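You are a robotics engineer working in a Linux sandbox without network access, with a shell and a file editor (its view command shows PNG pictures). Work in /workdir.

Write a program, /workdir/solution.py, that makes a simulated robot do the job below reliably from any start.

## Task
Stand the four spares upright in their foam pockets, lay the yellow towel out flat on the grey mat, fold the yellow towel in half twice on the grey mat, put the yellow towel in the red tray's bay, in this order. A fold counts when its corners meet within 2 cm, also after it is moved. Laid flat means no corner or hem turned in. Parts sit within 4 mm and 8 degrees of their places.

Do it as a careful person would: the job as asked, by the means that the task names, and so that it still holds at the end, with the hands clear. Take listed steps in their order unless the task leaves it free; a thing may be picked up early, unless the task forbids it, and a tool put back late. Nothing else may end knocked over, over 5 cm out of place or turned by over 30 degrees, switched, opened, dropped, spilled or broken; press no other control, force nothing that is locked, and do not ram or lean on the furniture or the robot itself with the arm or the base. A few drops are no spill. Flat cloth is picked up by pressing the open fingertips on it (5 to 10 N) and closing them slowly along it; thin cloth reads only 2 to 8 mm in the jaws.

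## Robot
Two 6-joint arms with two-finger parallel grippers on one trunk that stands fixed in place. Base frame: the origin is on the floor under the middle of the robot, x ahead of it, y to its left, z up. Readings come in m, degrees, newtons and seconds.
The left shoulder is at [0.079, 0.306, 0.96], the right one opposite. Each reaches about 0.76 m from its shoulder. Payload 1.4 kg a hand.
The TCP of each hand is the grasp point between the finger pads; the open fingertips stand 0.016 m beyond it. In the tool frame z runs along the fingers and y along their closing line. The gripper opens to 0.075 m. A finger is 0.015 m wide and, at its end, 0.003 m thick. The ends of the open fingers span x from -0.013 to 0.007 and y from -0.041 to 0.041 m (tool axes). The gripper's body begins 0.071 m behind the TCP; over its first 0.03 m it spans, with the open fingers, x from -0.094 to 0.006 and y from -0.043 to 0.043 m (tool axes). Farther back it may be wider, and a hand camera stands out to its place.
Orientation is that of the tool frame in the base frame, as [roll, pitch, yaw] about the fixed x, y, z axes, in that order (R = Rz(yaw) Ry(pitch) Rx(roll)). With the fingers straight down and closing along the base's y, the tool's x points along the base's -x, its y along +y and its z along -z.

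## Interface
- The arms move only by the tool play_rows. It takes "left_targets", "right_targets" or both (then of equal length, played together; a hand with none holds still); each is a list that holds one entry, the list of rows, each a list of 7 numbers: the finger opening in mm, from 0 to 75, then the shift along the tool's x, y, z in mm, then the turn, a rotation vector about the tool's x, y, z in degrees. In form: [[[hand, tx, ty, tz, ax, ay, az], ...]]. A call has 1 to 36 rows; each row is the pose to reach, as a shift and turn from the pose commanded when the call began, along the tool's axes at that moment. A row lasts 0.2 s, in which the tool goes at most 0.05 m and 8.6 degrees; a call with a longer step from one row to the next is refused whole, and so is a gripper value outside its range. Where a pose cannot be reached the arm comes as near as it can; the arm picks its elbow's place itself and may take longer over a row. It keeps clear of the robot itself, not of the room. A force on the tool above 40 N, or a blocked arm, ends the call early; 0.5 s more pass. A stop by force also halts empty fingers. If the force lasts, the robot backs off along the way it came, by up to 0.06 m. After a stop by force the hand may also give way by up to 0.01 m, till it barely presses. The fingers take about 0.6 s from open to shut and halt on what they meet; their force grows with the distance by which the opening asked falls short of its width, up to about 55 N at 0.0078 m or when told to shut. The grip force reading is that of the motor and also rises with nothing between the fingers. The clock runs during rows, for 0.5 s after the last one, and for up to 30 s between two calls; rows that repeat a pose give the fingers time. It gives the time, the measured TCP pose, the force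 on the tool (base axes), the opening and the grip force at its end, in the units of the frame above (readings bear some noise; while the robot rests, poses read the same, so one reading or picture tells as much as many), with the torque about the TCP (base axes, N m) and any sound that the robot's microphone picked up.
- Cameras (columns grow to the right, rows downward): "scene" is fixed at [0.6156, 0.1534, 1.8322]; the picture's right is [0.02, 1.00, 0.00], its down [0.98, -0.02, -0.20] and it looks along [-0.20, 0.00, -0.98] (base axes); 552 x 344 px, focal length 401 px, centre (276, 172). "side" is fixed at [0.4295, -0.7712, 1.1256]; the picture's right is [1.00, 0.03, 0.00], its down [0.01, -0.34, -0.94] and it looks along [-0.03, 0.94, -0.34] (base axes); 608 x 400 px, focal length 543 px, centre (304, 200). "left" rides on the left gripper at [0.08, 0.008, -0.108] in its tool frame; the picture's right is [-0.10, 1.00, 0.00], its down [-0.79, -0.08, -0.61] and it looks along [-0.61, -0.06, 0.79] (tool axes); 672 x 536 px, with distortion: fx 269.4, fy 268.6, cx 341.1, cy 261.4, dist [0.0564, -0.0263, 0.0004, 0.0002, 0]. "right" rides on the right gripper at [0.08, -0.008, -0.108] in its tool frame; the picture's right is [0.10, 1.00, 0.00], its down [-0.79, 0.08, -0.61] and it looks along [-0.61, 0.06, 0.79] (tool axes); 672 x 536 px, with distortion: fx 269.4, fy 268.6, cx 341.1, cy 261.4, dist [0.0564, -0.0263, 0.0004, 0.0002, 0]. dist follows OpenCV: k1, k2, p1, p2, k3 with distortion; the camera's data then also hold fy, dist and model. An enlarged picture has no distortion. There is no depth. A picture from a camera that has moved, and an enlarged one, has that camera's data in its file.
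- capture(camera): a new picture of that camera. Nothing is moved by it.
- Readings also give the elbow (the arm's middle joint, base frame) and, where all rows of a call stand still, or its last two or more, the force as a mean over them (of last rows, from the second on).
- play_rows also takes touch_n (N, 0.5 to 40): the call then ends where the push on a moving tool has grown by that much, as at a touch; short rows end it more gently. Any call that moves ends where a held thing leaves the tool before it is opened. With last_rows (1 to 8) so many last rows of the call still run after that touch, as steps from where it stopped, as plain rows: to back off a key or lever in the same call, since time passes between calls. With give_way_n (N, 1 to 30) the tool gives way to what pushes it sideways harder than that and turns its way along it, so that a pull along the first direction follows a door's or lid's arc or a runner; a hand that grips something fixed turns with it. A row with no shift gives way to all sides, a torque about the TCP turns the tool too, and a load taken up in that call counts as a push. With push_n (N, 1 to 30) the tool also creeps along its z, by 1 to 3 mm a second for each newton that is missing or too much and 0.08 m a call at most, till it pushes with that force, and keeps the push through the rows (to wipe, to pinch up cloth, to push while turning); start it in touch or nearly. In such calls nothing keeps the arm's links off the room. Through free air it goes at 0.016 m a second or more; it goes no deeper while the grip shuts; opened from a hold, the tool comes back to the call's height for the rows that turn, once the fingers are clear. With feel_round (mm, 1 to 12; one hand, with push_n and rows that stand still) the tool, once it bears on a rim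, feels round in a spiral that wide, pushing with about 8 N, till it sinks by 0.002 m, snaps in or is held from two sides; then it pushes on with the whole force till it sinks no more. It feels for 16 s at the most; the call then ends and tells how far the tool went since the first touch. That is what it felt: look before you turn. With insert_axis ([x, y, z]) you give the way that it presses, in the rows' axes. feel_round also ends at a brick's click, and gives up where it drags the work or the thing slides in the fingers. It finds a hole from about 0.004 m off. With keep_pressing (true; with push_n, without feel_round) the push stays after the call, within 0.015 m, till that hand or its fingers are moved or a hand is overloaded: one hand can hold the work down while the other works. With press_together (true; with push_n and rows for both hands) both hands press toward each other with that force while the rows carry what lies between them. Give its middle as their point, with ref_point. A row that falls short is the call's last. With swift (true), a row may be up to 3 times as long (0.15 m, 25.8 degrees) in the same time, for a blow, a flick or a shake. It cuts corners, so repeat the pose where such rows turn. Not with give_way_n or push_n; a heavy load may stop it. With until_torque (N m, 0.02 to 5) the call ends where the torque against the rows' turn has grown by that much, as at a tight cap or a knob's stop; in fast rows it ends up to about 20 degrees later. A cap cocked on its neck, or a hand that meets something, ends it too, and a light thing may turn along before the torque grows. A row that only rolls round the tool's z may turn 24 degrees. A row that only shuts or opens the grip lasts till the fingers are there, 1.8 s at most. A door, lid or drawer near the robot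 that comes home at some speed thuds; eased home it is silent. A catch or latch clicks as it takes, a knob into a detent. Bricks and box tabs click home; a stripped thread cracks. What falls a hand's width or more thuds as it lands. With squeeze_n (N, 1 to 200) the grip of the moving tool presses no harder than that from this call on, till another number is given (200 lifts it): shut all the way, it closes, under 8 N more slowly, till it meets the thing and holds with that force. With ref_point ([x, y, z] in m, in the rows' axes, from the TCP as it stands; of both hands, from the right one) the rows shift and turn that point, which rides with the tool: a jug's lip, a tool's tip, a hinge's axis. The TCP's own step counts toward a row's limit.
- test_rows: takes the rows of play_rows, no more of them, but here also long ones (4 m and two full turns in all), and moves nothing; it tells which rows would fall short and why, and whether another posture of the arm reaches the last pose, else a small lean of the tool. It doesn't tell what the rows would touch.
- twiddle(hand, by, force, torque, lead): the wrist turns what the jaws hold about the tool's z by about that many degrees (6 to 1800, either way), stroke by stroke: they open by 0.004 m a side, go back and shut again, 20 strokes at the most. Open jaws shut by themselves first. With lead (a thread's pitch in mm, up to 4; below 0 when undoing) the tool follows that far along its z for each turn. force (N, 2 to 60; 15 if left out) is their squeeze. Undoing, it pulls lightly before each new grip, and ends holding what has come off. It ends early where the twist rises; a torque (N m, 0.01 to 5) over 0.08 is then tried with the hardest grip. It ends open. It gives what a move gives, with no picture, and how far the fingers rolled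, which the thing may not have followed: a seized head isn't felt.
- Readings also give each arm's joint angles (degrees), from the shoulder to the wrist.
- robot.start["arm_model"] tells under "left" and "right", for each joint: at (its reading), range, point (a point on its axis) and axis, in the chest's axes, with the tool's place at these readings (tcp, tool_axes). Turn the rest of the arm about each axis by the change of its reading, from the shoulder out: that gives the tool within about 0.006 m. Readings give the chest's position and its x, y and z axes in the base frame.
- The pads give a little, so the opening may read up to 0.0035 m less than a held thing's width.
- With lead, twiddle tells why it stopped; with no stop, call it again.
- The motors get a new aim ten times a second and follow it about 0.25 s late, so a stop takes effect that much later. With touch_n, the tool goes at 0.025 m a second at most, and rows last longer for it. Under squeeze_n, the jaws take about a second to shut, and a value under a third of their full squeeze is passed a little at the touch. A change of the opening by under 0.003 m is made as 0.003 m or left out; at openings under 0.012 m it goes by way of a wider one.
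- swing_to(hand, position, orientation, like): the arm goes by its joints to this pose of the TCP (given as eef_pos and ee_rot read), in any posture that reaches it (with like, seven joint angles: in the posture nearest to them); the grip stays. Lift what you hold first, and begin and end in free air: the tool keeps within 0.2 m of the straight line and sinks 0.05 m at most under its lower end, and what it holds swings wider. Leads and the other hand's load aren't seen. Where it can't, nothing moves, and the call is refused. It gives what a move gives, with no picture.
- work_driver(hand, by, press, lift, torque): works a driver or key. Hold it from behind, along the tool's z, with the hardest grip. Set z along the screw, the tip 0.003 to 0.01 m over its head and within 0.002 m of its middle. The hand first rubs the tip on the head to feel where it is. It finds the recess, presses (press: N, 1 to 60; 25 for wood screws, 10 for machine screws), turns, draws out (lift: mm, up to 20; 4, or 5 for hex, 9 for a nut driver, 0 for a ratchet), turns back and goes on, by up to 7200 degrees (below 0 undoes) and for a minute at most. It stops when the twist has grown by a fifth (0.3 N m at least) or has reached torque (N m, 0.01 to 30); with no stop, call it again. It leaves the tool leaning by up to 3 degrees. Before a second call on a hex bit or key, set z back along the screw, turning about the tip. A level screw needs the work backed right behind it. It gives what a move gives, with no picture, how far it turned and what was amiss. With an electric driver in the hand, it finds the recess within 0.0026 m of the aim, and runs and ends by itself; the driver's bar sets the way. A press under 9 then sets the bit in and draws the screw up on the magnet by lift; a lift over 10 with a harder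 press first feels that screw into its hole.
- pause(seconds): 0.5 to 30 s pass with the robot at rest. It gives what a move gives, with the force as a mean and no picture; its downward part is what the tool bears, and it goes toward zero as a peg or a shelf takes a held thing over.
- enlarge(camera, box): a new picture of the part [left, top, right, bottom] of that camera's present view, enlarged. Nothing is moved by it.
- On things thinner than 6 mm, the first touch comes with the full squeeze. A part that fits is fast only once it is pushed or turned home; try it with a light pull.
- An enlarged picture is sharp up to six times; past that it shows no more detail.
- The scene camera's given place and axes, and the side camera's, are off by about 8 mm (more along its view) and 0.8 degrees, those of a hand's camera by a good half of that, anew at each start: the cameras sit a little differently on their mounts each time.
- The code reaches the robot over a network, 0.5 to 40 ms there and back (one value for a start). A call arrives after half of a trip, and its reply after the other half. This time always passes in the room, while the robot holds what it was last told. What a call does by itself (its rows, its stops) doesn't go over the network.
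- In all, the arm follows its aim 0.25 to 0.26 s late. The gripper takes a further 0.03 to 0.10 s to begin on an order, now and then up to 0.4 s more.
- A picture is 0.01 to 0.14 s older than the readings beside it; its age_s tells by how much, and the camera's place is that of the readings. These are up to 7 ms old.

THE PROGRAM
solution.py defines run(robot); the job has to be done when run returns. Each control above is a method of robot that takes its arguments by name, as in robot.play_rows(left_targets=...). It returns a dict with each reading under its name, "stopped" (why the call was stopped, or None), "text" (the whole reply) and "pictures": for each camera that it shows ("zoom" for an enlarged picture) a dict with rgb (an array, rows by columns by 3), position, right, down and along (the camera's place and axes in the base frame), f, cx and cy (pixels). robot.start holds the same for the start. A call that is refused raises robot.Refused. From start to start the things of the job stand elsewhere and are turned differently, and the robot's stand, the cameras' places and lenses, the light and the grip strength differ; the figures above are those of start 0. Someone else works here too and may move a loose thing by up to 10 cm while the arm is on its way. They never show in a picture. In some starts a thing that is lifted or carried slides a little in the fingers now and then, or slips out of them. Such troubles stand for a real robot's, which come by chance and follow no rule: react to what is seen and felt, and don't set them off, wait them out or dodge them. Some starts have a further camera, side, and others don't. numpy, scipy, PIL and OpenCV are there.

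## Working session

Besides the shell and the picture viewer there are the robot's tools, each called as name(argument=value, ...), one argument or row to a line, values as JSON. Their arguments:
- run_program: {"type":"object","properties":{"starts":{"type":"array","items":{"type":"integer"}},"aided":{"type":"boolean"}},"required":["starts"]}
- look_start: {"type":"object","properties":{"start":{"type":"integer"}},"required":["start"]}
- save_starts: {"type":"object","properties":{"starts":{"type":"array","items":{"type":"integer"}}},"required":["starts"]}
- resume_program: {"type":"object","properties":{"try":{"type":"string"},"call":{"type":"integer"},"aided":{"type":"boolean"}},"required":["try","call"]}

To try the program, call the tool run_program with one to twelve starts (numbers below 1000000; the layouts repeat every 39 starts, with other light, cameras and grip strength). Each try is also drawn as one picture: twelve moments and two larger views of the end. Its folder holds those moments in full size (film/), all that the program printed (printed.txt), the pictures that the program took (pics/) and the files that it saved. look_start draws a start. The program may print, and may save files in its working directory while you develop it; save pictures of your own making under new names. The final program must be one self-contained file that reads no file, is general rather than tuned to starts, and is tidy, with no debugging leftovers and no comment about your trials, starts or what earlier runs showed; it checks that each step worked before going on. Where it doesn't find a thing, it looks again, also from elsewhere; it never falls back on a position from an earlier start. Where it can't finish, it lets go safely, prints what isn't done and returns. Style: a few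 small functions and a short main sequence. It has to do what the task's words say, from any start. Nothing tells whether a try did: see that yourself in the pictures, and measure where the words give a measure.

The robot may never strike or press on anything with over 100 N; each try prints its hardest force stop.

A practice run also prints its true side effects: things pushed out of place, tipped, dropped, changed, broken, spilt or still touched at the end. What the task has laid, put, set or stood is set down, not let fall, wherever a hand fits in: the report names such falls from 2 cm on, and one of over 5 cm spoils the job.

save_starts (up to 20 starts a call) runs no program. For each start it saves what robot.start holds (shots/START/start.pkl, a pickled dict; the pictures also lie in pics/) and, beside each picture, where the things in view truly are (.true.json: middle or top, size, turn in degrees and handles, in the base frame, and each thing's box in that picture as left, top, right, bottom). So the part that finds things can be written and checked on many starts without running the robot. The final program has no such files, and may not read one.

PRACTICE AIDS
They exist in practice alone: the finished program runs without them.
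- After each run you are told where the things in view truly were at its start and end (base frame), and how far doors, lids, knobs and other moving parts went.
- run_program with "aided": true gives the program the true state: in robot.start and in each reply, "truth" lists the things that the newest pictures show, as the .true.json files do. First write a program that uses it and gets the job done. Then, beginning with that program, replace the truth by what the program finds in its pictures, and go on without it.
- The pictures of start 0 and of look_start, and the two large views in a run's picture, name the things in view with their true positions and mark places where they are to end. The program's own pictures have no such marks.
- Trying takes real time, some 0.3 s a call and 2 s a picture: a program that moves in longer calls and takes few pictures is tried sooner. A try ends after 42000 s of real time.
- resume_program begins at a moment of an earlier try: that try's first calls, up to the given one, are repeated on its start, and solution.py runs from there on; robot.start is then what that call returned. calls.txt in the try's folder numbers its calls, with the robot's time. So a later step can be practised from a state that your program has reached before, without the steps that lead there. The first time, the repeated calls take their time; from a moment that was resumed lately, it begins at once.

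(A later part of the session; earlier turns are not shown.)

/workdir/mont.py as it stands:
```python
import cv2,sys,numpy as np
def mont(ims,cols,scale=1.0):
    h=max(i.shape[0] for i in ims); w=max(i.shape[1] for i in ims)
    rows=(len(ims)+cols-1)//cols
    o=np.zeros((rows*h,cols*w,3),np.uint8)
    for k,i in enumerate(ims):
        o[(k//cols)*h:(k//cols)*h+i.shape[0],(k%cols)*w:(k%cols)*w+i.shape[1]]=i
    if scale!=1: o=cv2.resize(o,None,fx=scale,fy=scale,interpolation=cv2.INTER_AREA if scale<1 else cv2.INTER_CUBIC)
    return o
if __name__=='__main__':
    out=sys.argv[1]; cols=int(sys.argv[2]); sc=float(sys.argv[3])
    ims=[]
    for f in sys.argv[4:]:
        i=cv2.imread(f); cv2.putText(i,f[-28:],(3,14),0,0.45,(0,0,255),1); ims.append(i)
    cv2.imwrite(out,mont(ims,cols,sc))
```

View /workdir/v/a.png

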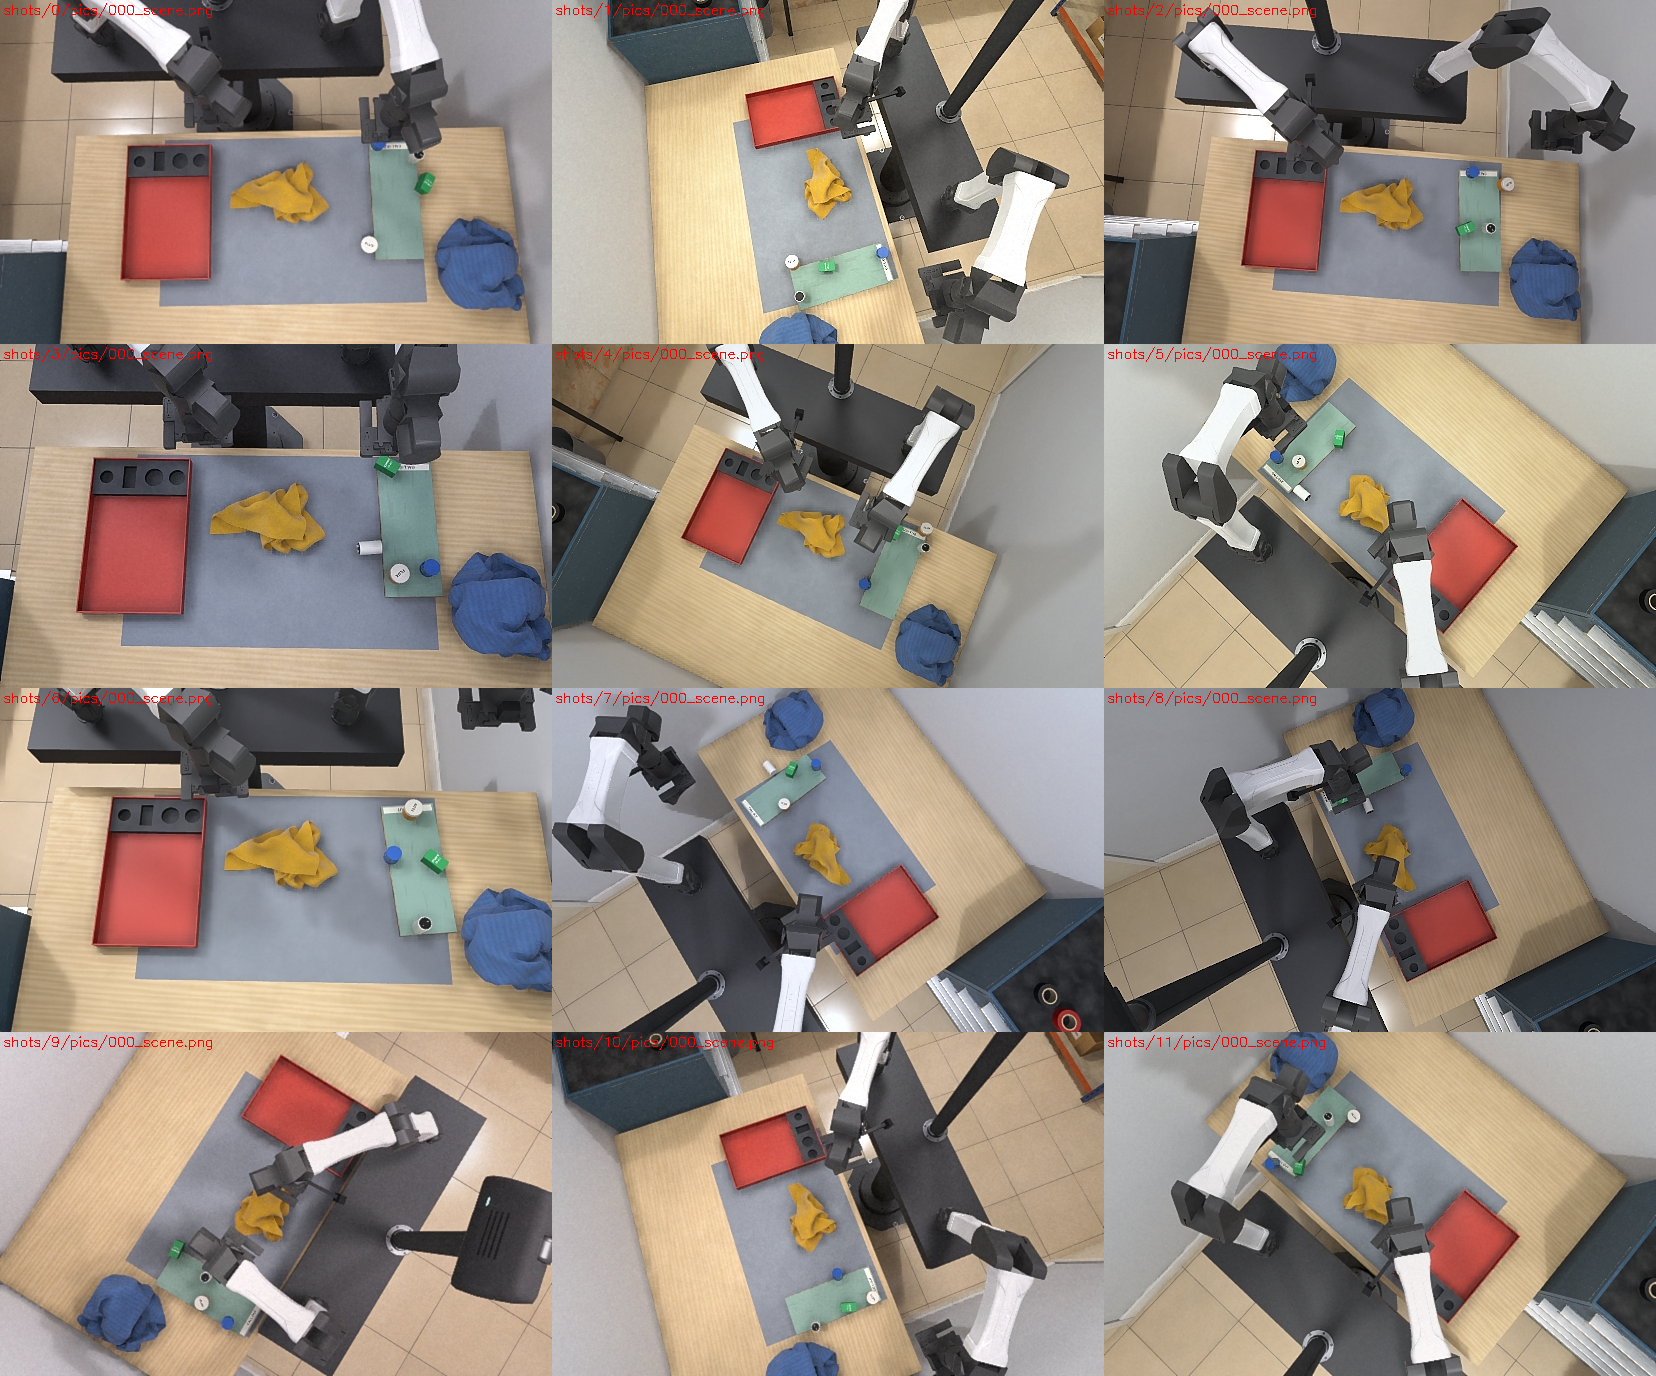

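View /workdir/v/b.png

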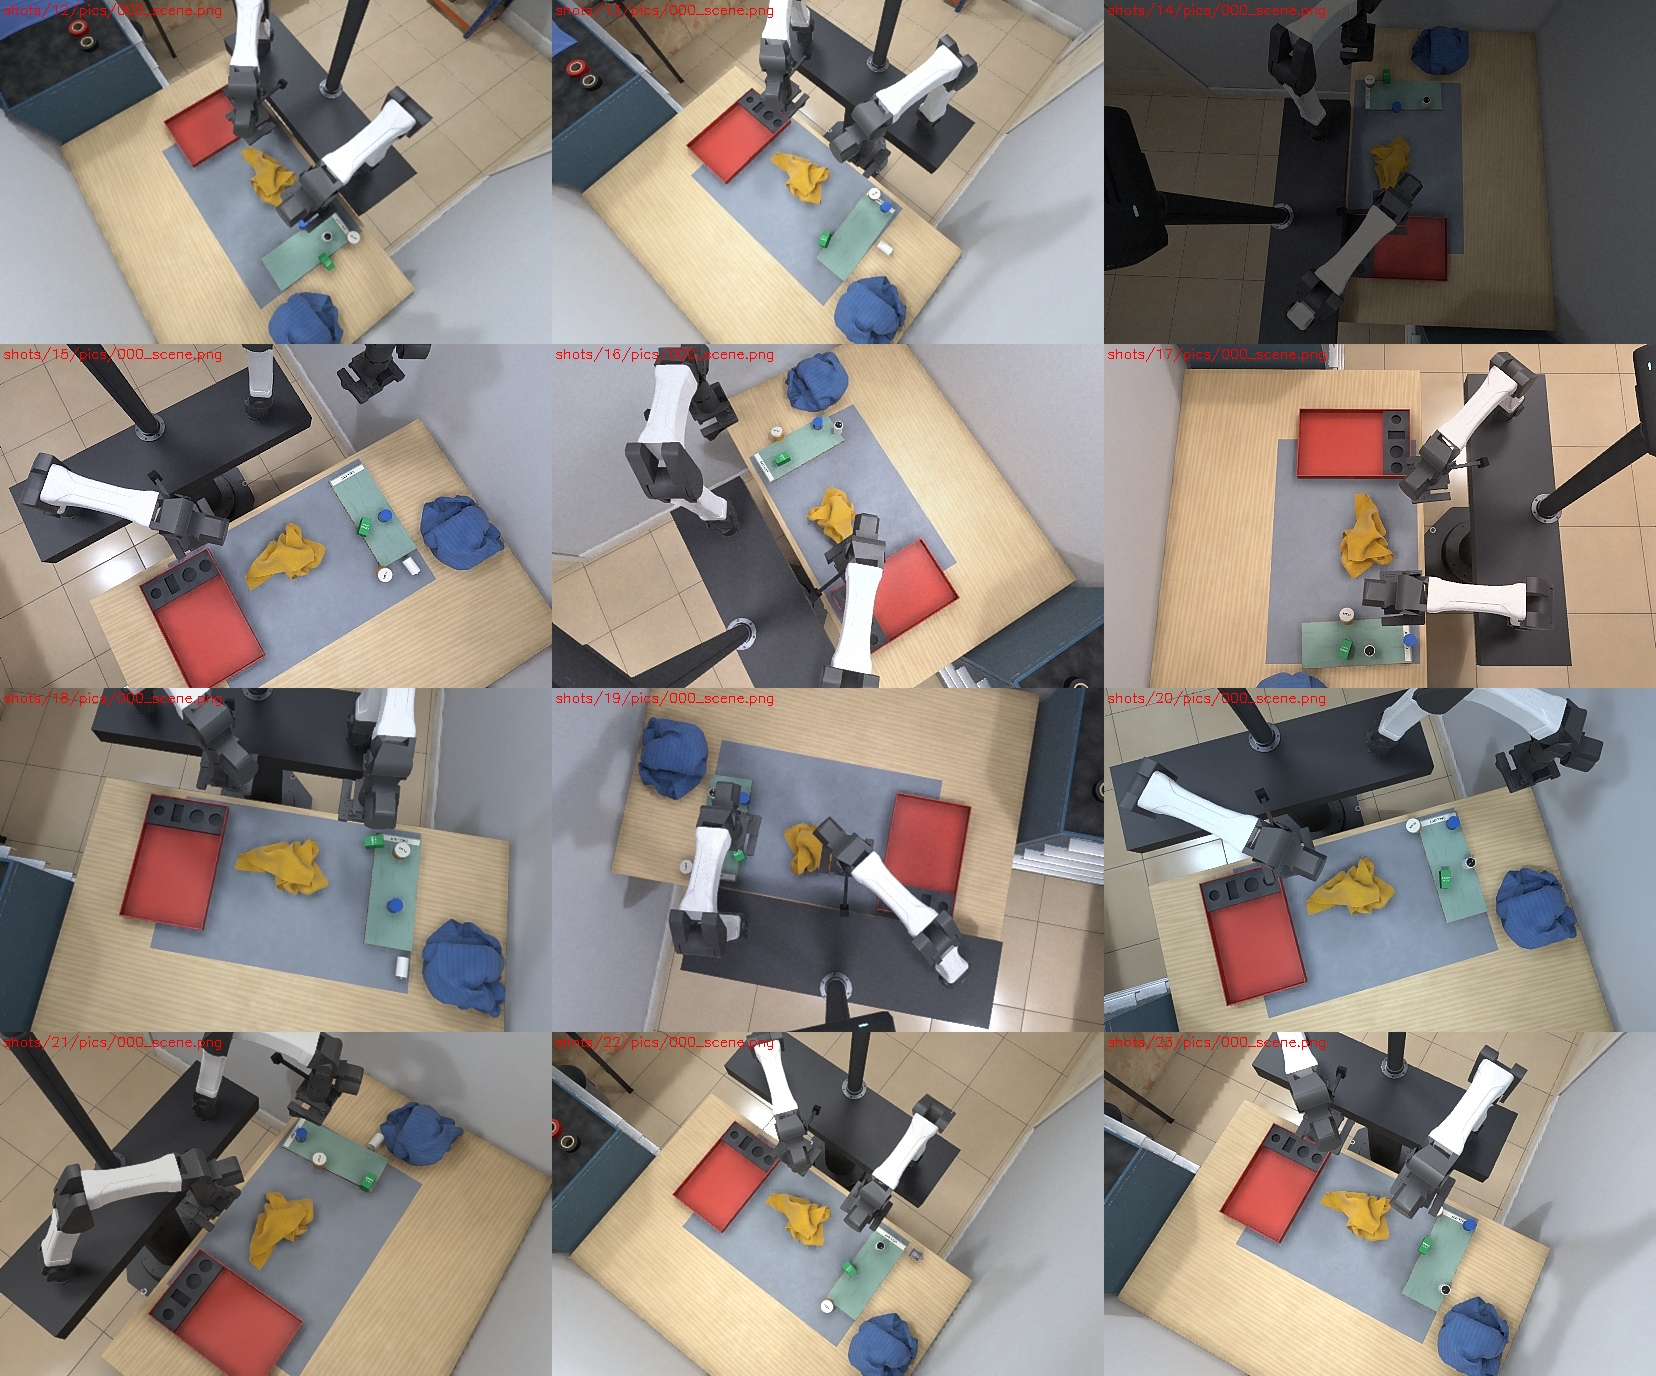

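```bash
cd /workdir; python3 - <<'E'
import json,pickle,numpy as np
for i in range(26):
    s=pickle.load(open(f'shots/{i}/start.pkl','rb'))
    th={}
    for c in s['pictures']:
        for t in json.load(open(f'shots/{i}/pics/000_{c}.true.json'))['things']: th[t['name']]=t
    m=np.array(th['grey mat']['top'])
    f=lambda n:(str(np.round((np.array(th[n]['centre'])-m)*1000).astype(int).tolist())+f" y{th[n]['yaw']:.0f} t{th[n]['tilt']}") if n in th else '--'
    print(i,m[:2],th['grey mat']['yaw'],'|',' | '.join(f(n) for n in ['small solder reel','flux jar','crimp box','white run capacitor','narrow spares board','red call-out tray']), [n for n in th if n not in ['small solder reel','flux jar','crimp box','white run capacitor','narrow spares board','red call-out tray','grey mat',"red tray's bay",'yellow towel']])
    if i%5==0: print('      towel',np.round((np.array(th['yellow towel']['own_corners'])-m)*1000).astype(int).tolist())
E
```

```text
0 [0.54  0.185] -90.0 | [-197, 244, 26] y60 t0 | [75, 205, 22] y69 t16 | [-84, 362, 22] y-122 t16 | [-157, 339, 37] y54 t0 | [-45, 285, 4] y-90 t0 | [-25, -330, 15] y-90 t0 []
      towel [[-48, 73, 3], [9, -20, 4], [-28, -164, 3], [-12, 49, 30]]
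1 [0.49  0.135] -90.0 | [-192, 261, 26] y-142 t0 | [101, 222, 22] y-177 t16 | [-5, 260, 25] y-100 t0 | [96, 325, 37] y-178 t0 | [-45, 297, 4] y-88 t0 | [-25, -330, 15] y-90 t0 []
2 [0.49  0.235] -90.0 | [-183, 248, 26] y177 t0 | [-152, 355, 22] y-53 t17 | [-5, 232, 25] y26 t0 | [-11, 301, 37] y-145 t0 | [-36, 281, 4] y-87 t0 | [-25, -330, 15] y-90 t0 []
3 [0.49  0.135] -90.0 | [49, 333, 26] y-106 t0 | [63, 263, 26] y-51 t0 | [-193, 249, 25] y148 t0 | [2, 201, 15] y5 t90 | [-49, 297, 4] y-89 t0 | [-25, -330, 15] y-90 t0 []
4 [0.49  0.135] -90.0 | [40, 210, 23] y-34 t25 | [-219, 329, 22] y104 t17 | [-169, 238, 25] y-99 t0 | [-156, 345, 37] y-112 t0 | [-45, 285, 4] y-90 t0 | [-25, -330, 15] y-90 t0 []
5 [0.44  0.185] -90.0 | [-148, 322, 26] y-57 t0 | [-110, 253, 26] y-159 t0 | [35, 212, 25] y-56 t0 | [-179, 178, 15] y2 t90 | [-49, 276, 4] y-91 t0 | [-25, -330, 15] y-90 t0 ['blue t-shirt']
      towel [[-48, 73, 3], [9, -20, 4], [-28, -164, 3], [-12, 49, 30]]
6 [0.44  0.185] -90.0 | [-64, 230, 26] y-134 t0 | [-179, 284, 26] y152 t0 | [-50, 327, 25] y140 t0 | [101, 283, 37] y127 t0 | [-43, 291, 4] y-85 t0 | [-25, -330, 15] y-90 t0 []
7 [0.54  0.185] -90.0 | [111, 281, 26] y94 t0 | [-77, 213, 26] y-51 t0 | [22, 317, 25] y-57 t0 | [-43, 378, 15] y4 t90 | [-45, 273, 4] y-85 t0 | [-25, -330, 15] y-90 t0 []
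8 [0.49  0.135] -90.0 | [127, 257, 22] y79 t19 | [-198, 338, 26] y38 t0 | [-133, 241, 25] y46 t0 | [-62, 190, 15] y177 t90 | [-47, 297, 4] y-90 t0 | [-25, -330, 15] y-90 t0 []
9 [0.39  0.135] -90.0 | [-144, 339, 26] y13 t0 | [-47, 328, 26] y143 t0 | [104, 234, 25] y7 t0 | [-17, 255, 37] y-50 t0 | [-51, 294, 4] y-89 t0 | [-25, -330, 15] y-90 t0 []
10 [0.54  0.135] -90.0 | [-89, 209, 23] y-106 t24 | [-173, 322, 26] y106 t0 | [-85, 323, 25] y73 t0 | [40, 339, 37] y99 t0 | [-45, 285, 4] y-90 t0 | [-25, -330, 15] y-90 t0 []
      towel [[-48, 73, 3], [9, -20, 4], [-28, -164, 3], [-12, 49, 30]]
11 [0.44  0.185] -90.0 | [-196, 314, 23] y-39 t26 | [99, 222, 22] y-98 t17 | [-145, 240, 25] y-58 t0 | [37, 273, 37] y-93 t0 | [-26, 298, 4] y-89 t0 | [-25, -330, 15] y-90 t0 ['blue t-shirt']
12 [0.39  0.135] -90.0 | [-61, 205, 22] y164 t22 | [-173, 344, 26] y115 t0 | [-48, 354, 23] y3 t18 | [-98, 289, 37] y-178 t0 | [-27, 282, 4] y-91 t0 | [-25, -330, 15] y-90 t0 ['blue t-shirt']
13 [0.54  0.085] -90.0 | [-177, 297, 26] y0 t0 | [-186, 235, 26] y161 t0 | [57, 208, 22] y-68 t18 | [-64, 388, 15] y4 t90 | [-38, 280, 4] y-87 t0 | [-25, -330, 15] y-90 t0 []
14 [0.39  0.235] -90.0 | [-47, 220, 26] y37 t0 | [-161, 329, 26] y179 t0 | [-93, 355, 23] y-174 t16 | [69, 241, 37] y-3 t0 | [-21, 283, 4] y-88 t0 | [-25, -330, 15] y-90 t0 []
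15 [0.54  0.185] -90.0 | [-20, 310, 26] y68 t0 | [128, 212, 22] y-46 t17 | [-22, 235, 25] y-138 t0 | [153, 300, 15] y95 t90 | [-45, 285, 4] y-90 t0 | [-25, -330, 15] y-90 t0 []
      towel [[-48, 73, 3], [9, -20, 4], [-28, -164, 3], [-12, 49, 30]]
16 [0.44  0.185] -90.0 | [57, 332, 26] y-17 t0 | [-91, 369, 22] y129 t17 | [-122, 274, 25] y-91 t0 | [111, 275, 37] y-41 t0 | [-46, 292, 4] y-88 t0 | [-25, -330, 15] y-90 t0 []
17 [0.54  0.085] -90.0 | [-194, 283, 26] y-161 t0 | [-11, 216, 23] y-14 t20 | [-7, 307, 25] y-19 t0 | [-78, 311, 37] y-94 t0 | [-39, 290, 4] y-87 t0 | [-25, -330, 15] y-90 t0 []
18 [0.49  0.185] -90.0 | [3, 287, 26] y-3 t0 | [-153, 289, 26] y-114 t0 | [-168, 213, 24] y-171 t17 | [162, 325, 15] y89 t90 | [-45, 285, 4] y-90 t0 | [-25, -330, 15] y-90 t0 []
19 [0.39  0.135] -90.0 | [51, 239, 26] y-160 t0 | [-185, 363, 22] y9 t16 | [-115, 224, 25] y126 t0 | [46, 326, 37] y-180 t0 | [-46, 288, 4] y-88 t0 | [-25, -330, 15] y-90 t0 ['blue t-shirt']
20 [0.49  0.135] -90.0 | [-175, 325, 26] y175 t0 | [-198, 211, 23] y-64 t19 | [-19, 253, 25] y76 t0 | [-45, 332, 37] y-54 t0 | [-53, 288, 4] y-90 t0 | [-25, -330, 15] y-90 t0 ['blue t-shirt']
      towel [[-48, 73, 3], [9, -20, 4], [-28, -164, 3], [-12, 49, 30]]
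21 [0.49  0.185] -90.0 | [-174, 263, 26] y171 t0 | [-78, 219, 26] y-65 t0 | [84, 245, 25] y2 t0 | [31, 390, 15] y176 t90 | [-56, 282, 4] y-85 t0 | [-25, -330, 15] y-90 t0 ['blue t-shirt']
22 [0.49  0.135] -90.0 | [-196, 387, 18] y2 t90 | [129, 242, 22] y75 t17 | [-14, 229, 25] y167 t0 | [-141, 268, 37] y56 t0 | [-45, 285, 4] y-90 t0 | [-25, -330, 15] y-90 t0 []
23 [0.49  0.135] -90.0 | [-186, 322, 26] y-118 t0 | [-182, 206, 22] y-162 t17 | [-57, 221, 25] y87 t0 | [40, 333, 37] y138 t0 | [-45, 285, 4] y-90 t0 | [-25, -330, 15] y-90 t0 []
24 [0.44  0.185] -90.0 | [-169, 237, 26] y153 t0 | [-94, 204, 23] y77 t19 | [-25, 342, 25] y88 t0 | [123, 237, 37] y-100 t0 | [-36, 281, 4] y-90 t0 | [-25, -330, 15] y-90 t0 []
25 [0.49  0.135] -90.0 | [108, 285, 26] y-89 t0 | [-37, 222, 22] y36 t17 | [-203, 324, 25] y149 t0 | [-23, 319, 37] y143 t0 | [-45, 301, 4] y-90 t0 | [-25, -330, 15] y-90 t0 ['blue t-shirt']
      towel [[-48, 73, 3], [9, -20, 4], [-28, -164, 3], [-12, 49, 30]]
```

```bash
cd /workdir; cat > solution.py <<'E'
import numpy as np, time, os, sys
from scipy.spatial.transform import Rotation as Rot

def pose(r, h):
    return np.array(r[h+'_eef_pos']), Rot.from_euler('xyz', r[h+'_ee_rot'], degrees=True).as_matrix()

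def proj(p, X):
    d = np.asarray(X) - p['position']
    z = d @ p['along']
    return np.array([p['cx'] + p['f'] * (d @ p['right']) / z, p['cy'] + p['f'] * (d @ p['down']) / z])

def run(robot):
    print(os.getcwd(), sys.version, os.cpu_count())
    s = robot.start
    print([t['name'] for t in s['truth']] if isinstance(s['truth'], list) else s['truth'])
    T = {t['name']: t for t in s['truth']}
    sc = s['pictures']['scene']
    t0 = time.time()
    p, R = pose(s, 'left')
    d = R.T @ np.array([-0.1, 0.1, 0.05]) * 1000
    rows = [[75, *(d * k / 6), 0, 0, 0] for k in range(1, 7)]
    r = robot.play_rows(left_targets=[[list(map(float, x)) for x in rows]])
    print('play', time.time() - t0, r.keys(), r['pictures'].keys()); print(r['text'])
    print('want', p + [-0.1, 0.1, 0.05])
    for name, half in (('yellow towel', 60), ('white run capacitor', 40), ('flux jar', 30), ('crimp box', 30), ('small solder reel', 30)):
        u = proj(sc, T[name]['centre'])
        t0 = time.time()
        r = robot.enlarge(camera='scene', box=[int(u[0] - half), int(u[1] - half * .7), int(u[0] + half), int(u[1] + half * .7)])
        z = r['pictures']['zoom']
        print('enl', time.time() - t0, r.keys(), {k: (v if k != 'rgb' else v.shape) for k, v in z.items()})
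    print(r['text'])
    u = proj(sc, np.array(T['red call-out tray']['centre']) - [0.13, 0, 0])
    r = robot.enlarge(camera='scene', box=[int(u[0] - 50), int(u[1] - 30), int(u[0] + 50), int(u[1] + 30)])
    t0 = time.time()
    r = robot.capture(camera='left')
    print('cap', time.time() - t0, r.keys()); print(r['text']); print(r['truth'])
    r = robot.enlarge(camera='left', box=[200, 180, 480, 400])
    z = r['pictures']['zoom']
    print({k: (v if k != 'rgb' else v.shape) for k, v in z.items()})
    r = robot.test_rows(left_targets=[[[75, -700, 0, 100, 0, 0, 0]]])
    print(r)
    r = robot.pause(seconds=1)
    print(r['text'])
E
```

```text
(no output)
```

run_program(
  starts=[0],
  aided=true,
)

```text
start 0: the program ran to its end; ended at 3 s after 11 calls; force stops 0; side effects: none; picture: runs/003_start0/film.png
truly, at the start (base frame, m): small solder reel middle [0.343, 0.429, 0.761], turned 60.0 degrees; flux jar middle [0.615, 0.39, 0.757], turned 69.0 degrees; crimp box middle [0.456, 0.547, 0.757], turned -122.0 degrees; white run capacitor middle [0.383, 0.524, 0.772], turned 54.0 degrees; yellow towel middle [0.476, 0.171, 0.758], its own corners [[0.492, 0.258, 0.738], [0.549, 0.165, 0.739], [0.512, 0.021, 0.738], [0.528, 0.234, 0.765]], 26% lying open; grey mat top [0.54, 0.185, 0.735], turned -90.0 degrees; red tray's bay top [0.557, -0.145, 0.739], turned -90.0 degrees; narrow spares board middle [0.495, 0.47, 0.739], turned -90.0 degrees; red call-out tray middle [0.515, -0.145, 0.75], turned -90.0 degrees
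truly, at the end (base frame, m): small solder reel middle [0.343, 0.429, 0.761], turned 60.0 degrees; flux jar middle [0.615, 0.39, 0.757], turned 69.0 degrees; crimp box middle [0.456, 0.547, 0.757], turned -122.0 degrees; white run capacitor middle [0.383, 0.524, 0.772], turned 54.0 degrees; yellow towel middle [0.476, 0.171, 0.758], its own corners [[0.492, 0.258, 0.738], [0.549, 0.165, 0.739], [0.512, 0.021, 0.738], [0.528, 0.234, 0.765]], 26% lying open; grey mat top [0.54, 0.185, 0.735], turned -90.0 degrees; red tray's bay top [0.557, -0.145, 0.739], turned -90.0 degrees; red call-out tray middle [0.515, -0.145, 0.75], turned -90.0 degrees; narrow spares board middle [0.495, 0.47, 0.739], turned -90.0 degrees
 'left hand would fall short: row 1 (row 1: joint 4 at its end (1 is at the shoulder); short by 0.495 m and 0.0 degrees; no clear posture reaches the last pose from here)', 'left hand would fall short': 'row 1 (row 1: joint 4 at its end (1 is at the shoulder); short by 0.495 m and 0.0 degrees; no clear posture reaches the last pose from here)', 'truth': [{'name': 'small solder reel', 'centre': [0.343, 0.429, 0.761], 'size': [0.036, 0.036, 0.034], 'yaw': 60.0, 'tilt': 0, 'foot_top_z': [0.744, 0.778]}, {'name': 'flux jar', 'centre': [0.615, 0.39, 0.757], 'size': [0.042, 0.042, 0.034], 'yaw': 69.0, 'tilt': 16, 'foot_top_z': [0.733, 0.781]}, {'name': 'crimp box', 'centre': [0.456, 0.547, 0.757], 'size': [0.028, 0.052, 0.032], 'yaw': -122.0, 'tilt': 16, 'foot_top_z': [0.735, 0.78]}, {'name': 'white run capacitor', 'centre': [0.383, 0.524, 0.772], 'size': [0.03, 0.03, 0.056], 'yaw': 54.0, 'tilt': 0, 'foot_top_z': [0.744, 0.8]}, {'name': 'yellow towel', 'centre': [0.476, 0.171, 0.758], 'corners': [[0.515, 0.287, 0.741], [0.397, 0.236, 0.745], [0.478, 0.024, 0.743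], [0.512, 0.021, 0.738]], 'top_z': 0.808, 'own_corners': [[0.492, 0.258, 0.738], [0.549, 0.165, 0.739], [0.512, 0.021, 0.738], [0.528, 0.234, 0.765]], 'lies_open': 0.26}, {'name': 'grey mat', 'top': [0.54, 0.185, 0.735], 'size': [0.7, 0.45], 'yaw': -90.0}, {'name': "red tray's bay", 'top': [0.557, -0.145, 0.739], 'size': [0.22, 0.266], 'yaw': -90.0}, {'name': 'red call-out tray', 'centre': [0.515, -0.145, 0.75], 'size': [0.23, 0.36, 0.03], 'yaw': -90.0, 'tilt': 0, 'foot_top_z': [0.735, 0.765]}, {'name': 'narrow spares board', 'centre': [0.495, 0.47, 0.739], 'size': [0.13, 0.32, 0.009], 'yaw': -90.0, 'tilt': 0, 'foot_top_z': [0.735, 0.744]}], 'pictures': {}}
t: 3.4
left_eef_pos: [0.2105, 0.4936, 0.9948]
left_ee_rot: [-180.0, -0.9, 179.3]
left_force: [0.9, -1.0, -2.2]
left_mean force: [0.38, -0.58, -2.0]
left_wrist_torque: [0.05, -0.03, 0.0]
left_grip_width: 0.075
left_gripper_force: 0.0
left_joint angles: [-44.4, 1.1, 0.0, 100.3, 79.3, 90.7, -45.1]
left_elbow: [0.0781, 0.317, 1.2241]
right_eef_pos: [0.269, 0.0222, 0.9538]
right_ee_rot: [179.5, -0.2, -179.2]
right_force: [0.1, 0.3, 0.1]
right_mean force: [0.09, 0.2, -0.11]
right_wrist_torque: [0.02, -0.02, 0.0]
right_grip_width: 0.075
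right_gripper_force: 0.0
right_joint angles: [51.7, 31.3, 0.0, 70.6, 77.9, 89.5, 50.9]
right_elbow: [0.157, -0.177, 1.1861]
chest position: [0.0001, -0.0, 0.96]
chest axes: [[1.0, 0.0, 0.0], [0.0, 1.0, 0.0], [0.0, 0.0, 1.0]]
```

```bash
cd /workdir; ls -R runs/003_start0 | head -50; cut -c1-600 runs/003_start0/printed.txt | head -70; cat runs/003_start0/calls.txt | cut -c1-300
```

```text
runs/003_start0:
calls.txt
film
film.png
pics
printed.txt
solution.py

runs/003_start0/film:
00_0s.png
01_0s.png
02_0s.png
03_0s.png
04_0s.png
05_0s.png
06_3s.png
07_3s.png
08_3s.png
09_3s.png
10_3s.png
11_3s.png

runs/003_start0/pics:
000_left.json
000_left.png
000_right.json
000_right.png
000_scene.json
000_scene.png
000_side.json
000_side.png
002_zoom.json
002_zoom.png
003_zoom.json
003_zoom.png
004_zoom.json
004_zoom.png
005_zoom.json
005_zoom.png
006_zoom.json
006_zoom.png
007_zoom.json
007_zoom.png
008_left.json
008_left.png
009_zoom.json
009_zoom.png
/workdir/runs/003_start0 3.13.15 (main, Aug  5 2026, 12:25:43) [GCC 15.3.0] 2
['small solder reel', 'flux jar', 'crimp box', 'white run capacitor', 'yellow towel', 'grey mat', "red tray's bay", 'narrow spares board', 'red call-out tray']
play 2.9271080493927 dict_keys(['stopped', 'text', 't', 'left_eef_pos', 'left_ee_rot', 'left_force', 'left_wrist_torque', 'left_grip_width', 'left_gripper_force', 'left_joint angles', 'left_elbow', 'right_eef_pos', 'right_ee_rot', 'right_force', 'right_wrist_torque', 'right_grip_width', 'right_gripper_force', 'right_joint angles', 'right_elbow', "left joints allow a turn about the tool's z of", 'chest position', 'chest axes', 'truth', 'pictures']) dict_keys([])
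t: 1.8
left_eef_pos: [0.2126, 0.4937, 0.9944]
left_ee_rot: [179.7, -0.6, -179.4]
left_force: [0.5, 1.2, -2.2]
left_wrist_torque: [-0.01, -0.07, 0.02]
left_grip_width: 0.075
left_gripper_force: 0.1
left_joint angles: [-44.3, 1.1, 0.0, 100.4, 78.8, 90.7, -43.7]
left_elbow: [0.0781, 0.317, 1.2241]
right_eef_pos: [0.269, 0.0222, 0.9538]
right_ee_rot: [179.5, -0.2, -179.2]
right_force: [0.9, 0.0, -0.6]
right_wrist_torque: [0.01, 0.0, 0.04]
right_grip_width: 0.075
right_gripper_force: 0.0
right_joint angles: [51.7, 31.3, 0.0, 70.6, 77.9, 89.5, 50.9]
right_elbow: [0.157, -0.177, 1.1861]
left joints allow a turn about the tool's z of: [70.0, -180.0]
chest position: [0.0001, -0.0, 0.96]
chest axes: [[1.0, 0.0, 0.0], [0.0, 1.0, 0.0], [0.0, 0.0, 1.0]]
want [0.2107 0.4947 1.0024]
enl 0.6344974040985107 dict_keys(['stopped', 'text', '4.10 times; it has an f, cx and cy of its own', 'truth', 'pictures']) {'position': array([0.6156, 0.1534, 1.8322]), 'right': array([0.0166, 0.9999, 0.    ]), 'down': array([ 0.9791, -0.0162, -0.2029]), 'along': array([-0.2028,  0.0034, -0.9792]), 'f': 1640.7, 'cx': 255.5, 'cy': 49.1, 'age_s': 0.106, 'rgb': (344, 552, 3)}
enl 0.4741823673248291 dict_keys(['stopped', 'text', '6.14 times; it has an f, cx and cy of its own', 'truth', 'pictures']) {'position': array([0.6156, 0.1534, 1.8322]), 'right': array([0.0166, 0.9999, 0.    ]), 'down': array([ 0.9791, -0.0162, -0.2029]), 'along': array([-0.2028,  0.0034, -0.9792]), 'f': 2461.0, 'cx': -553.3, 'cy': 215.0, 'age_s': 0.116, 'rgb': (344, 552, 3)}
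enl 0.4031400680541992 dict_keys(['stopped', 'text', '8.19 times; it has an f, cx and cy of its own', 'truth', 'pictures']) {'position': array([0.6156, 0.1534, 1.8322]), 'right': array([0.0166, 0.9999, 0.    ]), 'down': array([ 0.9791, -0.0162, -0.2029]), 'along': array([-0.2028,  0.0034, -0.9792]), 'f': 3281.4, 'cx': -453.0, 'cy': -491.4, 'age_s': 0.08, 'rgb': (344, 552, 3)}
enl 0.40318942070007324 dict_keys(['stopped', 'text', '8.19 times; it has an f, cx and cy of its own', 'truth', 'pictures']) {'position': array([0.6156, 0.1534, 1.8322]), 'right': array([0.0166, 0.9999, 0.    ]), 'down': array([ 0.9791, -0.0162, -0.2029]), 'along': array([-0.2028,  0.0034, -0.9792]), 'f': 3281.4, 'cx': -903.4, 'cy': 8.2, 'age_s': 0.08, 'rgb': (344, 552, 3)}
enl 0.42309999465942383 dict_keys(['stopped', 'text', '8.19 times; it has an f, cx and cy of its own', 'truth', 'pictures']) {'position': array([0.6156, 0.1534, 1.8322]), 'right': array([0.0166, 0.9999, 0.    ]), 'down': array([ 0.9791, -0.0162, -0.2029]), 'along': array([-0.2028,  0.0034, -0.9792]), 'f': 3281.4, 'cx': -526.7, 'cy': 335.8, 'age_s': 0.09, 'rgb': (344, 552, 3)}
8.19 times; it has an f, cx and cy of its own
cap 1.1365313529968262 dict_keys(['stopped', 'text', 'taken', 'truth', 'pictures'])
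taken
[{'name': 'small solder reel', 'centre': [0.343, 0.429, 0.761], 'size': [0.036, 0.036, 0.034], 'yaw': 60.0, 'tilt': 0, 'foot_top_z': [0.744, 0.778]}, {'name': 'flux jar', 'centre': [0.615, 0.39, 0.757], 'size': [0.042, 0.042, 0.034], 'yaw': 69.0, 'tilt': 16, 'foot_top_z': [0.733, 0.781]}, {'name': 'crimp box', 'centre': [0.456, 0.547, 0.757], 'size': [0.028, 0.052, 0.032], 'yaw': -122.0, 'tilt': 16, 'foot_top_z': [0.735, 0.78]}, {'name': 'white run capacitor', 'centre': [0.383, 0.524, 0.772], 'size': [0.03, 0.03, 0.056], 'yaw': 54.0, 'tilt': 0, 'foot_top_z': [0.744, 0.8]}, {'name': 'yellow tow
{'position': array([0.1329, 0.5015, 1.1029]), 'right': array([0.099 , 0.9951, 0.0014]), 'down': array([ 0.7948, -0.0799,  0.6016]), 'along': array([ 0.5988, -0.0584, -0.7987]), 'f': 655.2, 'cx': 338.6, 'cy': 200.7, 'age_s': 0.042, 'rgb': (538, 672, 3)}
{'stopped': None, 'text': 'left hand would fall short: row 1 (row 1: joint 4 at its end (1 is at the shoulder); short by 0.495 m and 0.0 degrees; no clear posture reaches the last pose from here)', 'left hand would fall short': 'row 1 (row 1: joint 4 at its end (1 is at the shoulder); short by 0.495 m and 0.0 degrees; no clear posture reaches the last pose from here)', 'truth': [{'name': 'small solder reel', 'centre': [0.343, 0.429, 0.761], 'size': [0.036, 0.036, 0.034], 'yaw': 60.0, 'tilt': 0, 'foot_top_z': [0.744, 0.778]}, {'name': 'flux jar', 'centre': [0.615, 0.39, 0.757], 'size': [0.042, 
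t: 3.4
left_eef_pos: [0.2105, 0.4936, 0.9948]
left_ee_rot: [-180.0, -0.9, 179.3]
left_force: [0.9, -1.0, -2.2]
left_mean force: [0.38, -0.58, -2.0]
left_wrist_torque: [0.05, -0.03, 0.0]
left_grip_width: 0.075
left_gripper_force: 0.0
left_joint angles: [-44.4, 1.1, 0.0, 100.3, 79.3, 90.7, -45.1]
left_elbow: [0.0781, 0.317, 1.2241]
right_eef_pos: [0.269, 0.0222, 0.9538]
right_ee_rot: [179.5, -0.2, -179.2]
right_force: [0.1, 0.3, 0.1]
right_mean force: [0.09, 0.2, -0.11]
right_wrist_torque: [0.02, -0.02, 0.0]
right_grip_width: 0.075
right_gripper_force: 0.0
right_joint angles: [51.7, 31.3, 0.0, 70.6, 77.9, 89.5, 50.9]
right_elbow: [0.157, -0.177, 1.1861]
chest position: [0.0001, -0.0, 0.96]
chest axes: [[1.0, 0.0, 0.0], [0.0, 1.0, 0.0], [0.0, 0.0, 1.0]]
1 1.8 s play_rows
2 1.8 s enlarge
3 1.8 s enlarge
4 1.8 s enlarge
5 1.8 s enlarge
6 1.8 s enlarge
7 1.9 s enlarge
8 1.9 s capture
9 1.9 s enlarge
10 1.9 s test_rows
11 3.4 s pause
```

```bash
cd /workdir; python3 mont.py v/a.png 3 1 runs/003_start0/pics/00[2-7]_zoom.png runs/003_start0/pics/008_left.png runs/003_start0/pics/009_zoom.png
```

```text
(no output)
```

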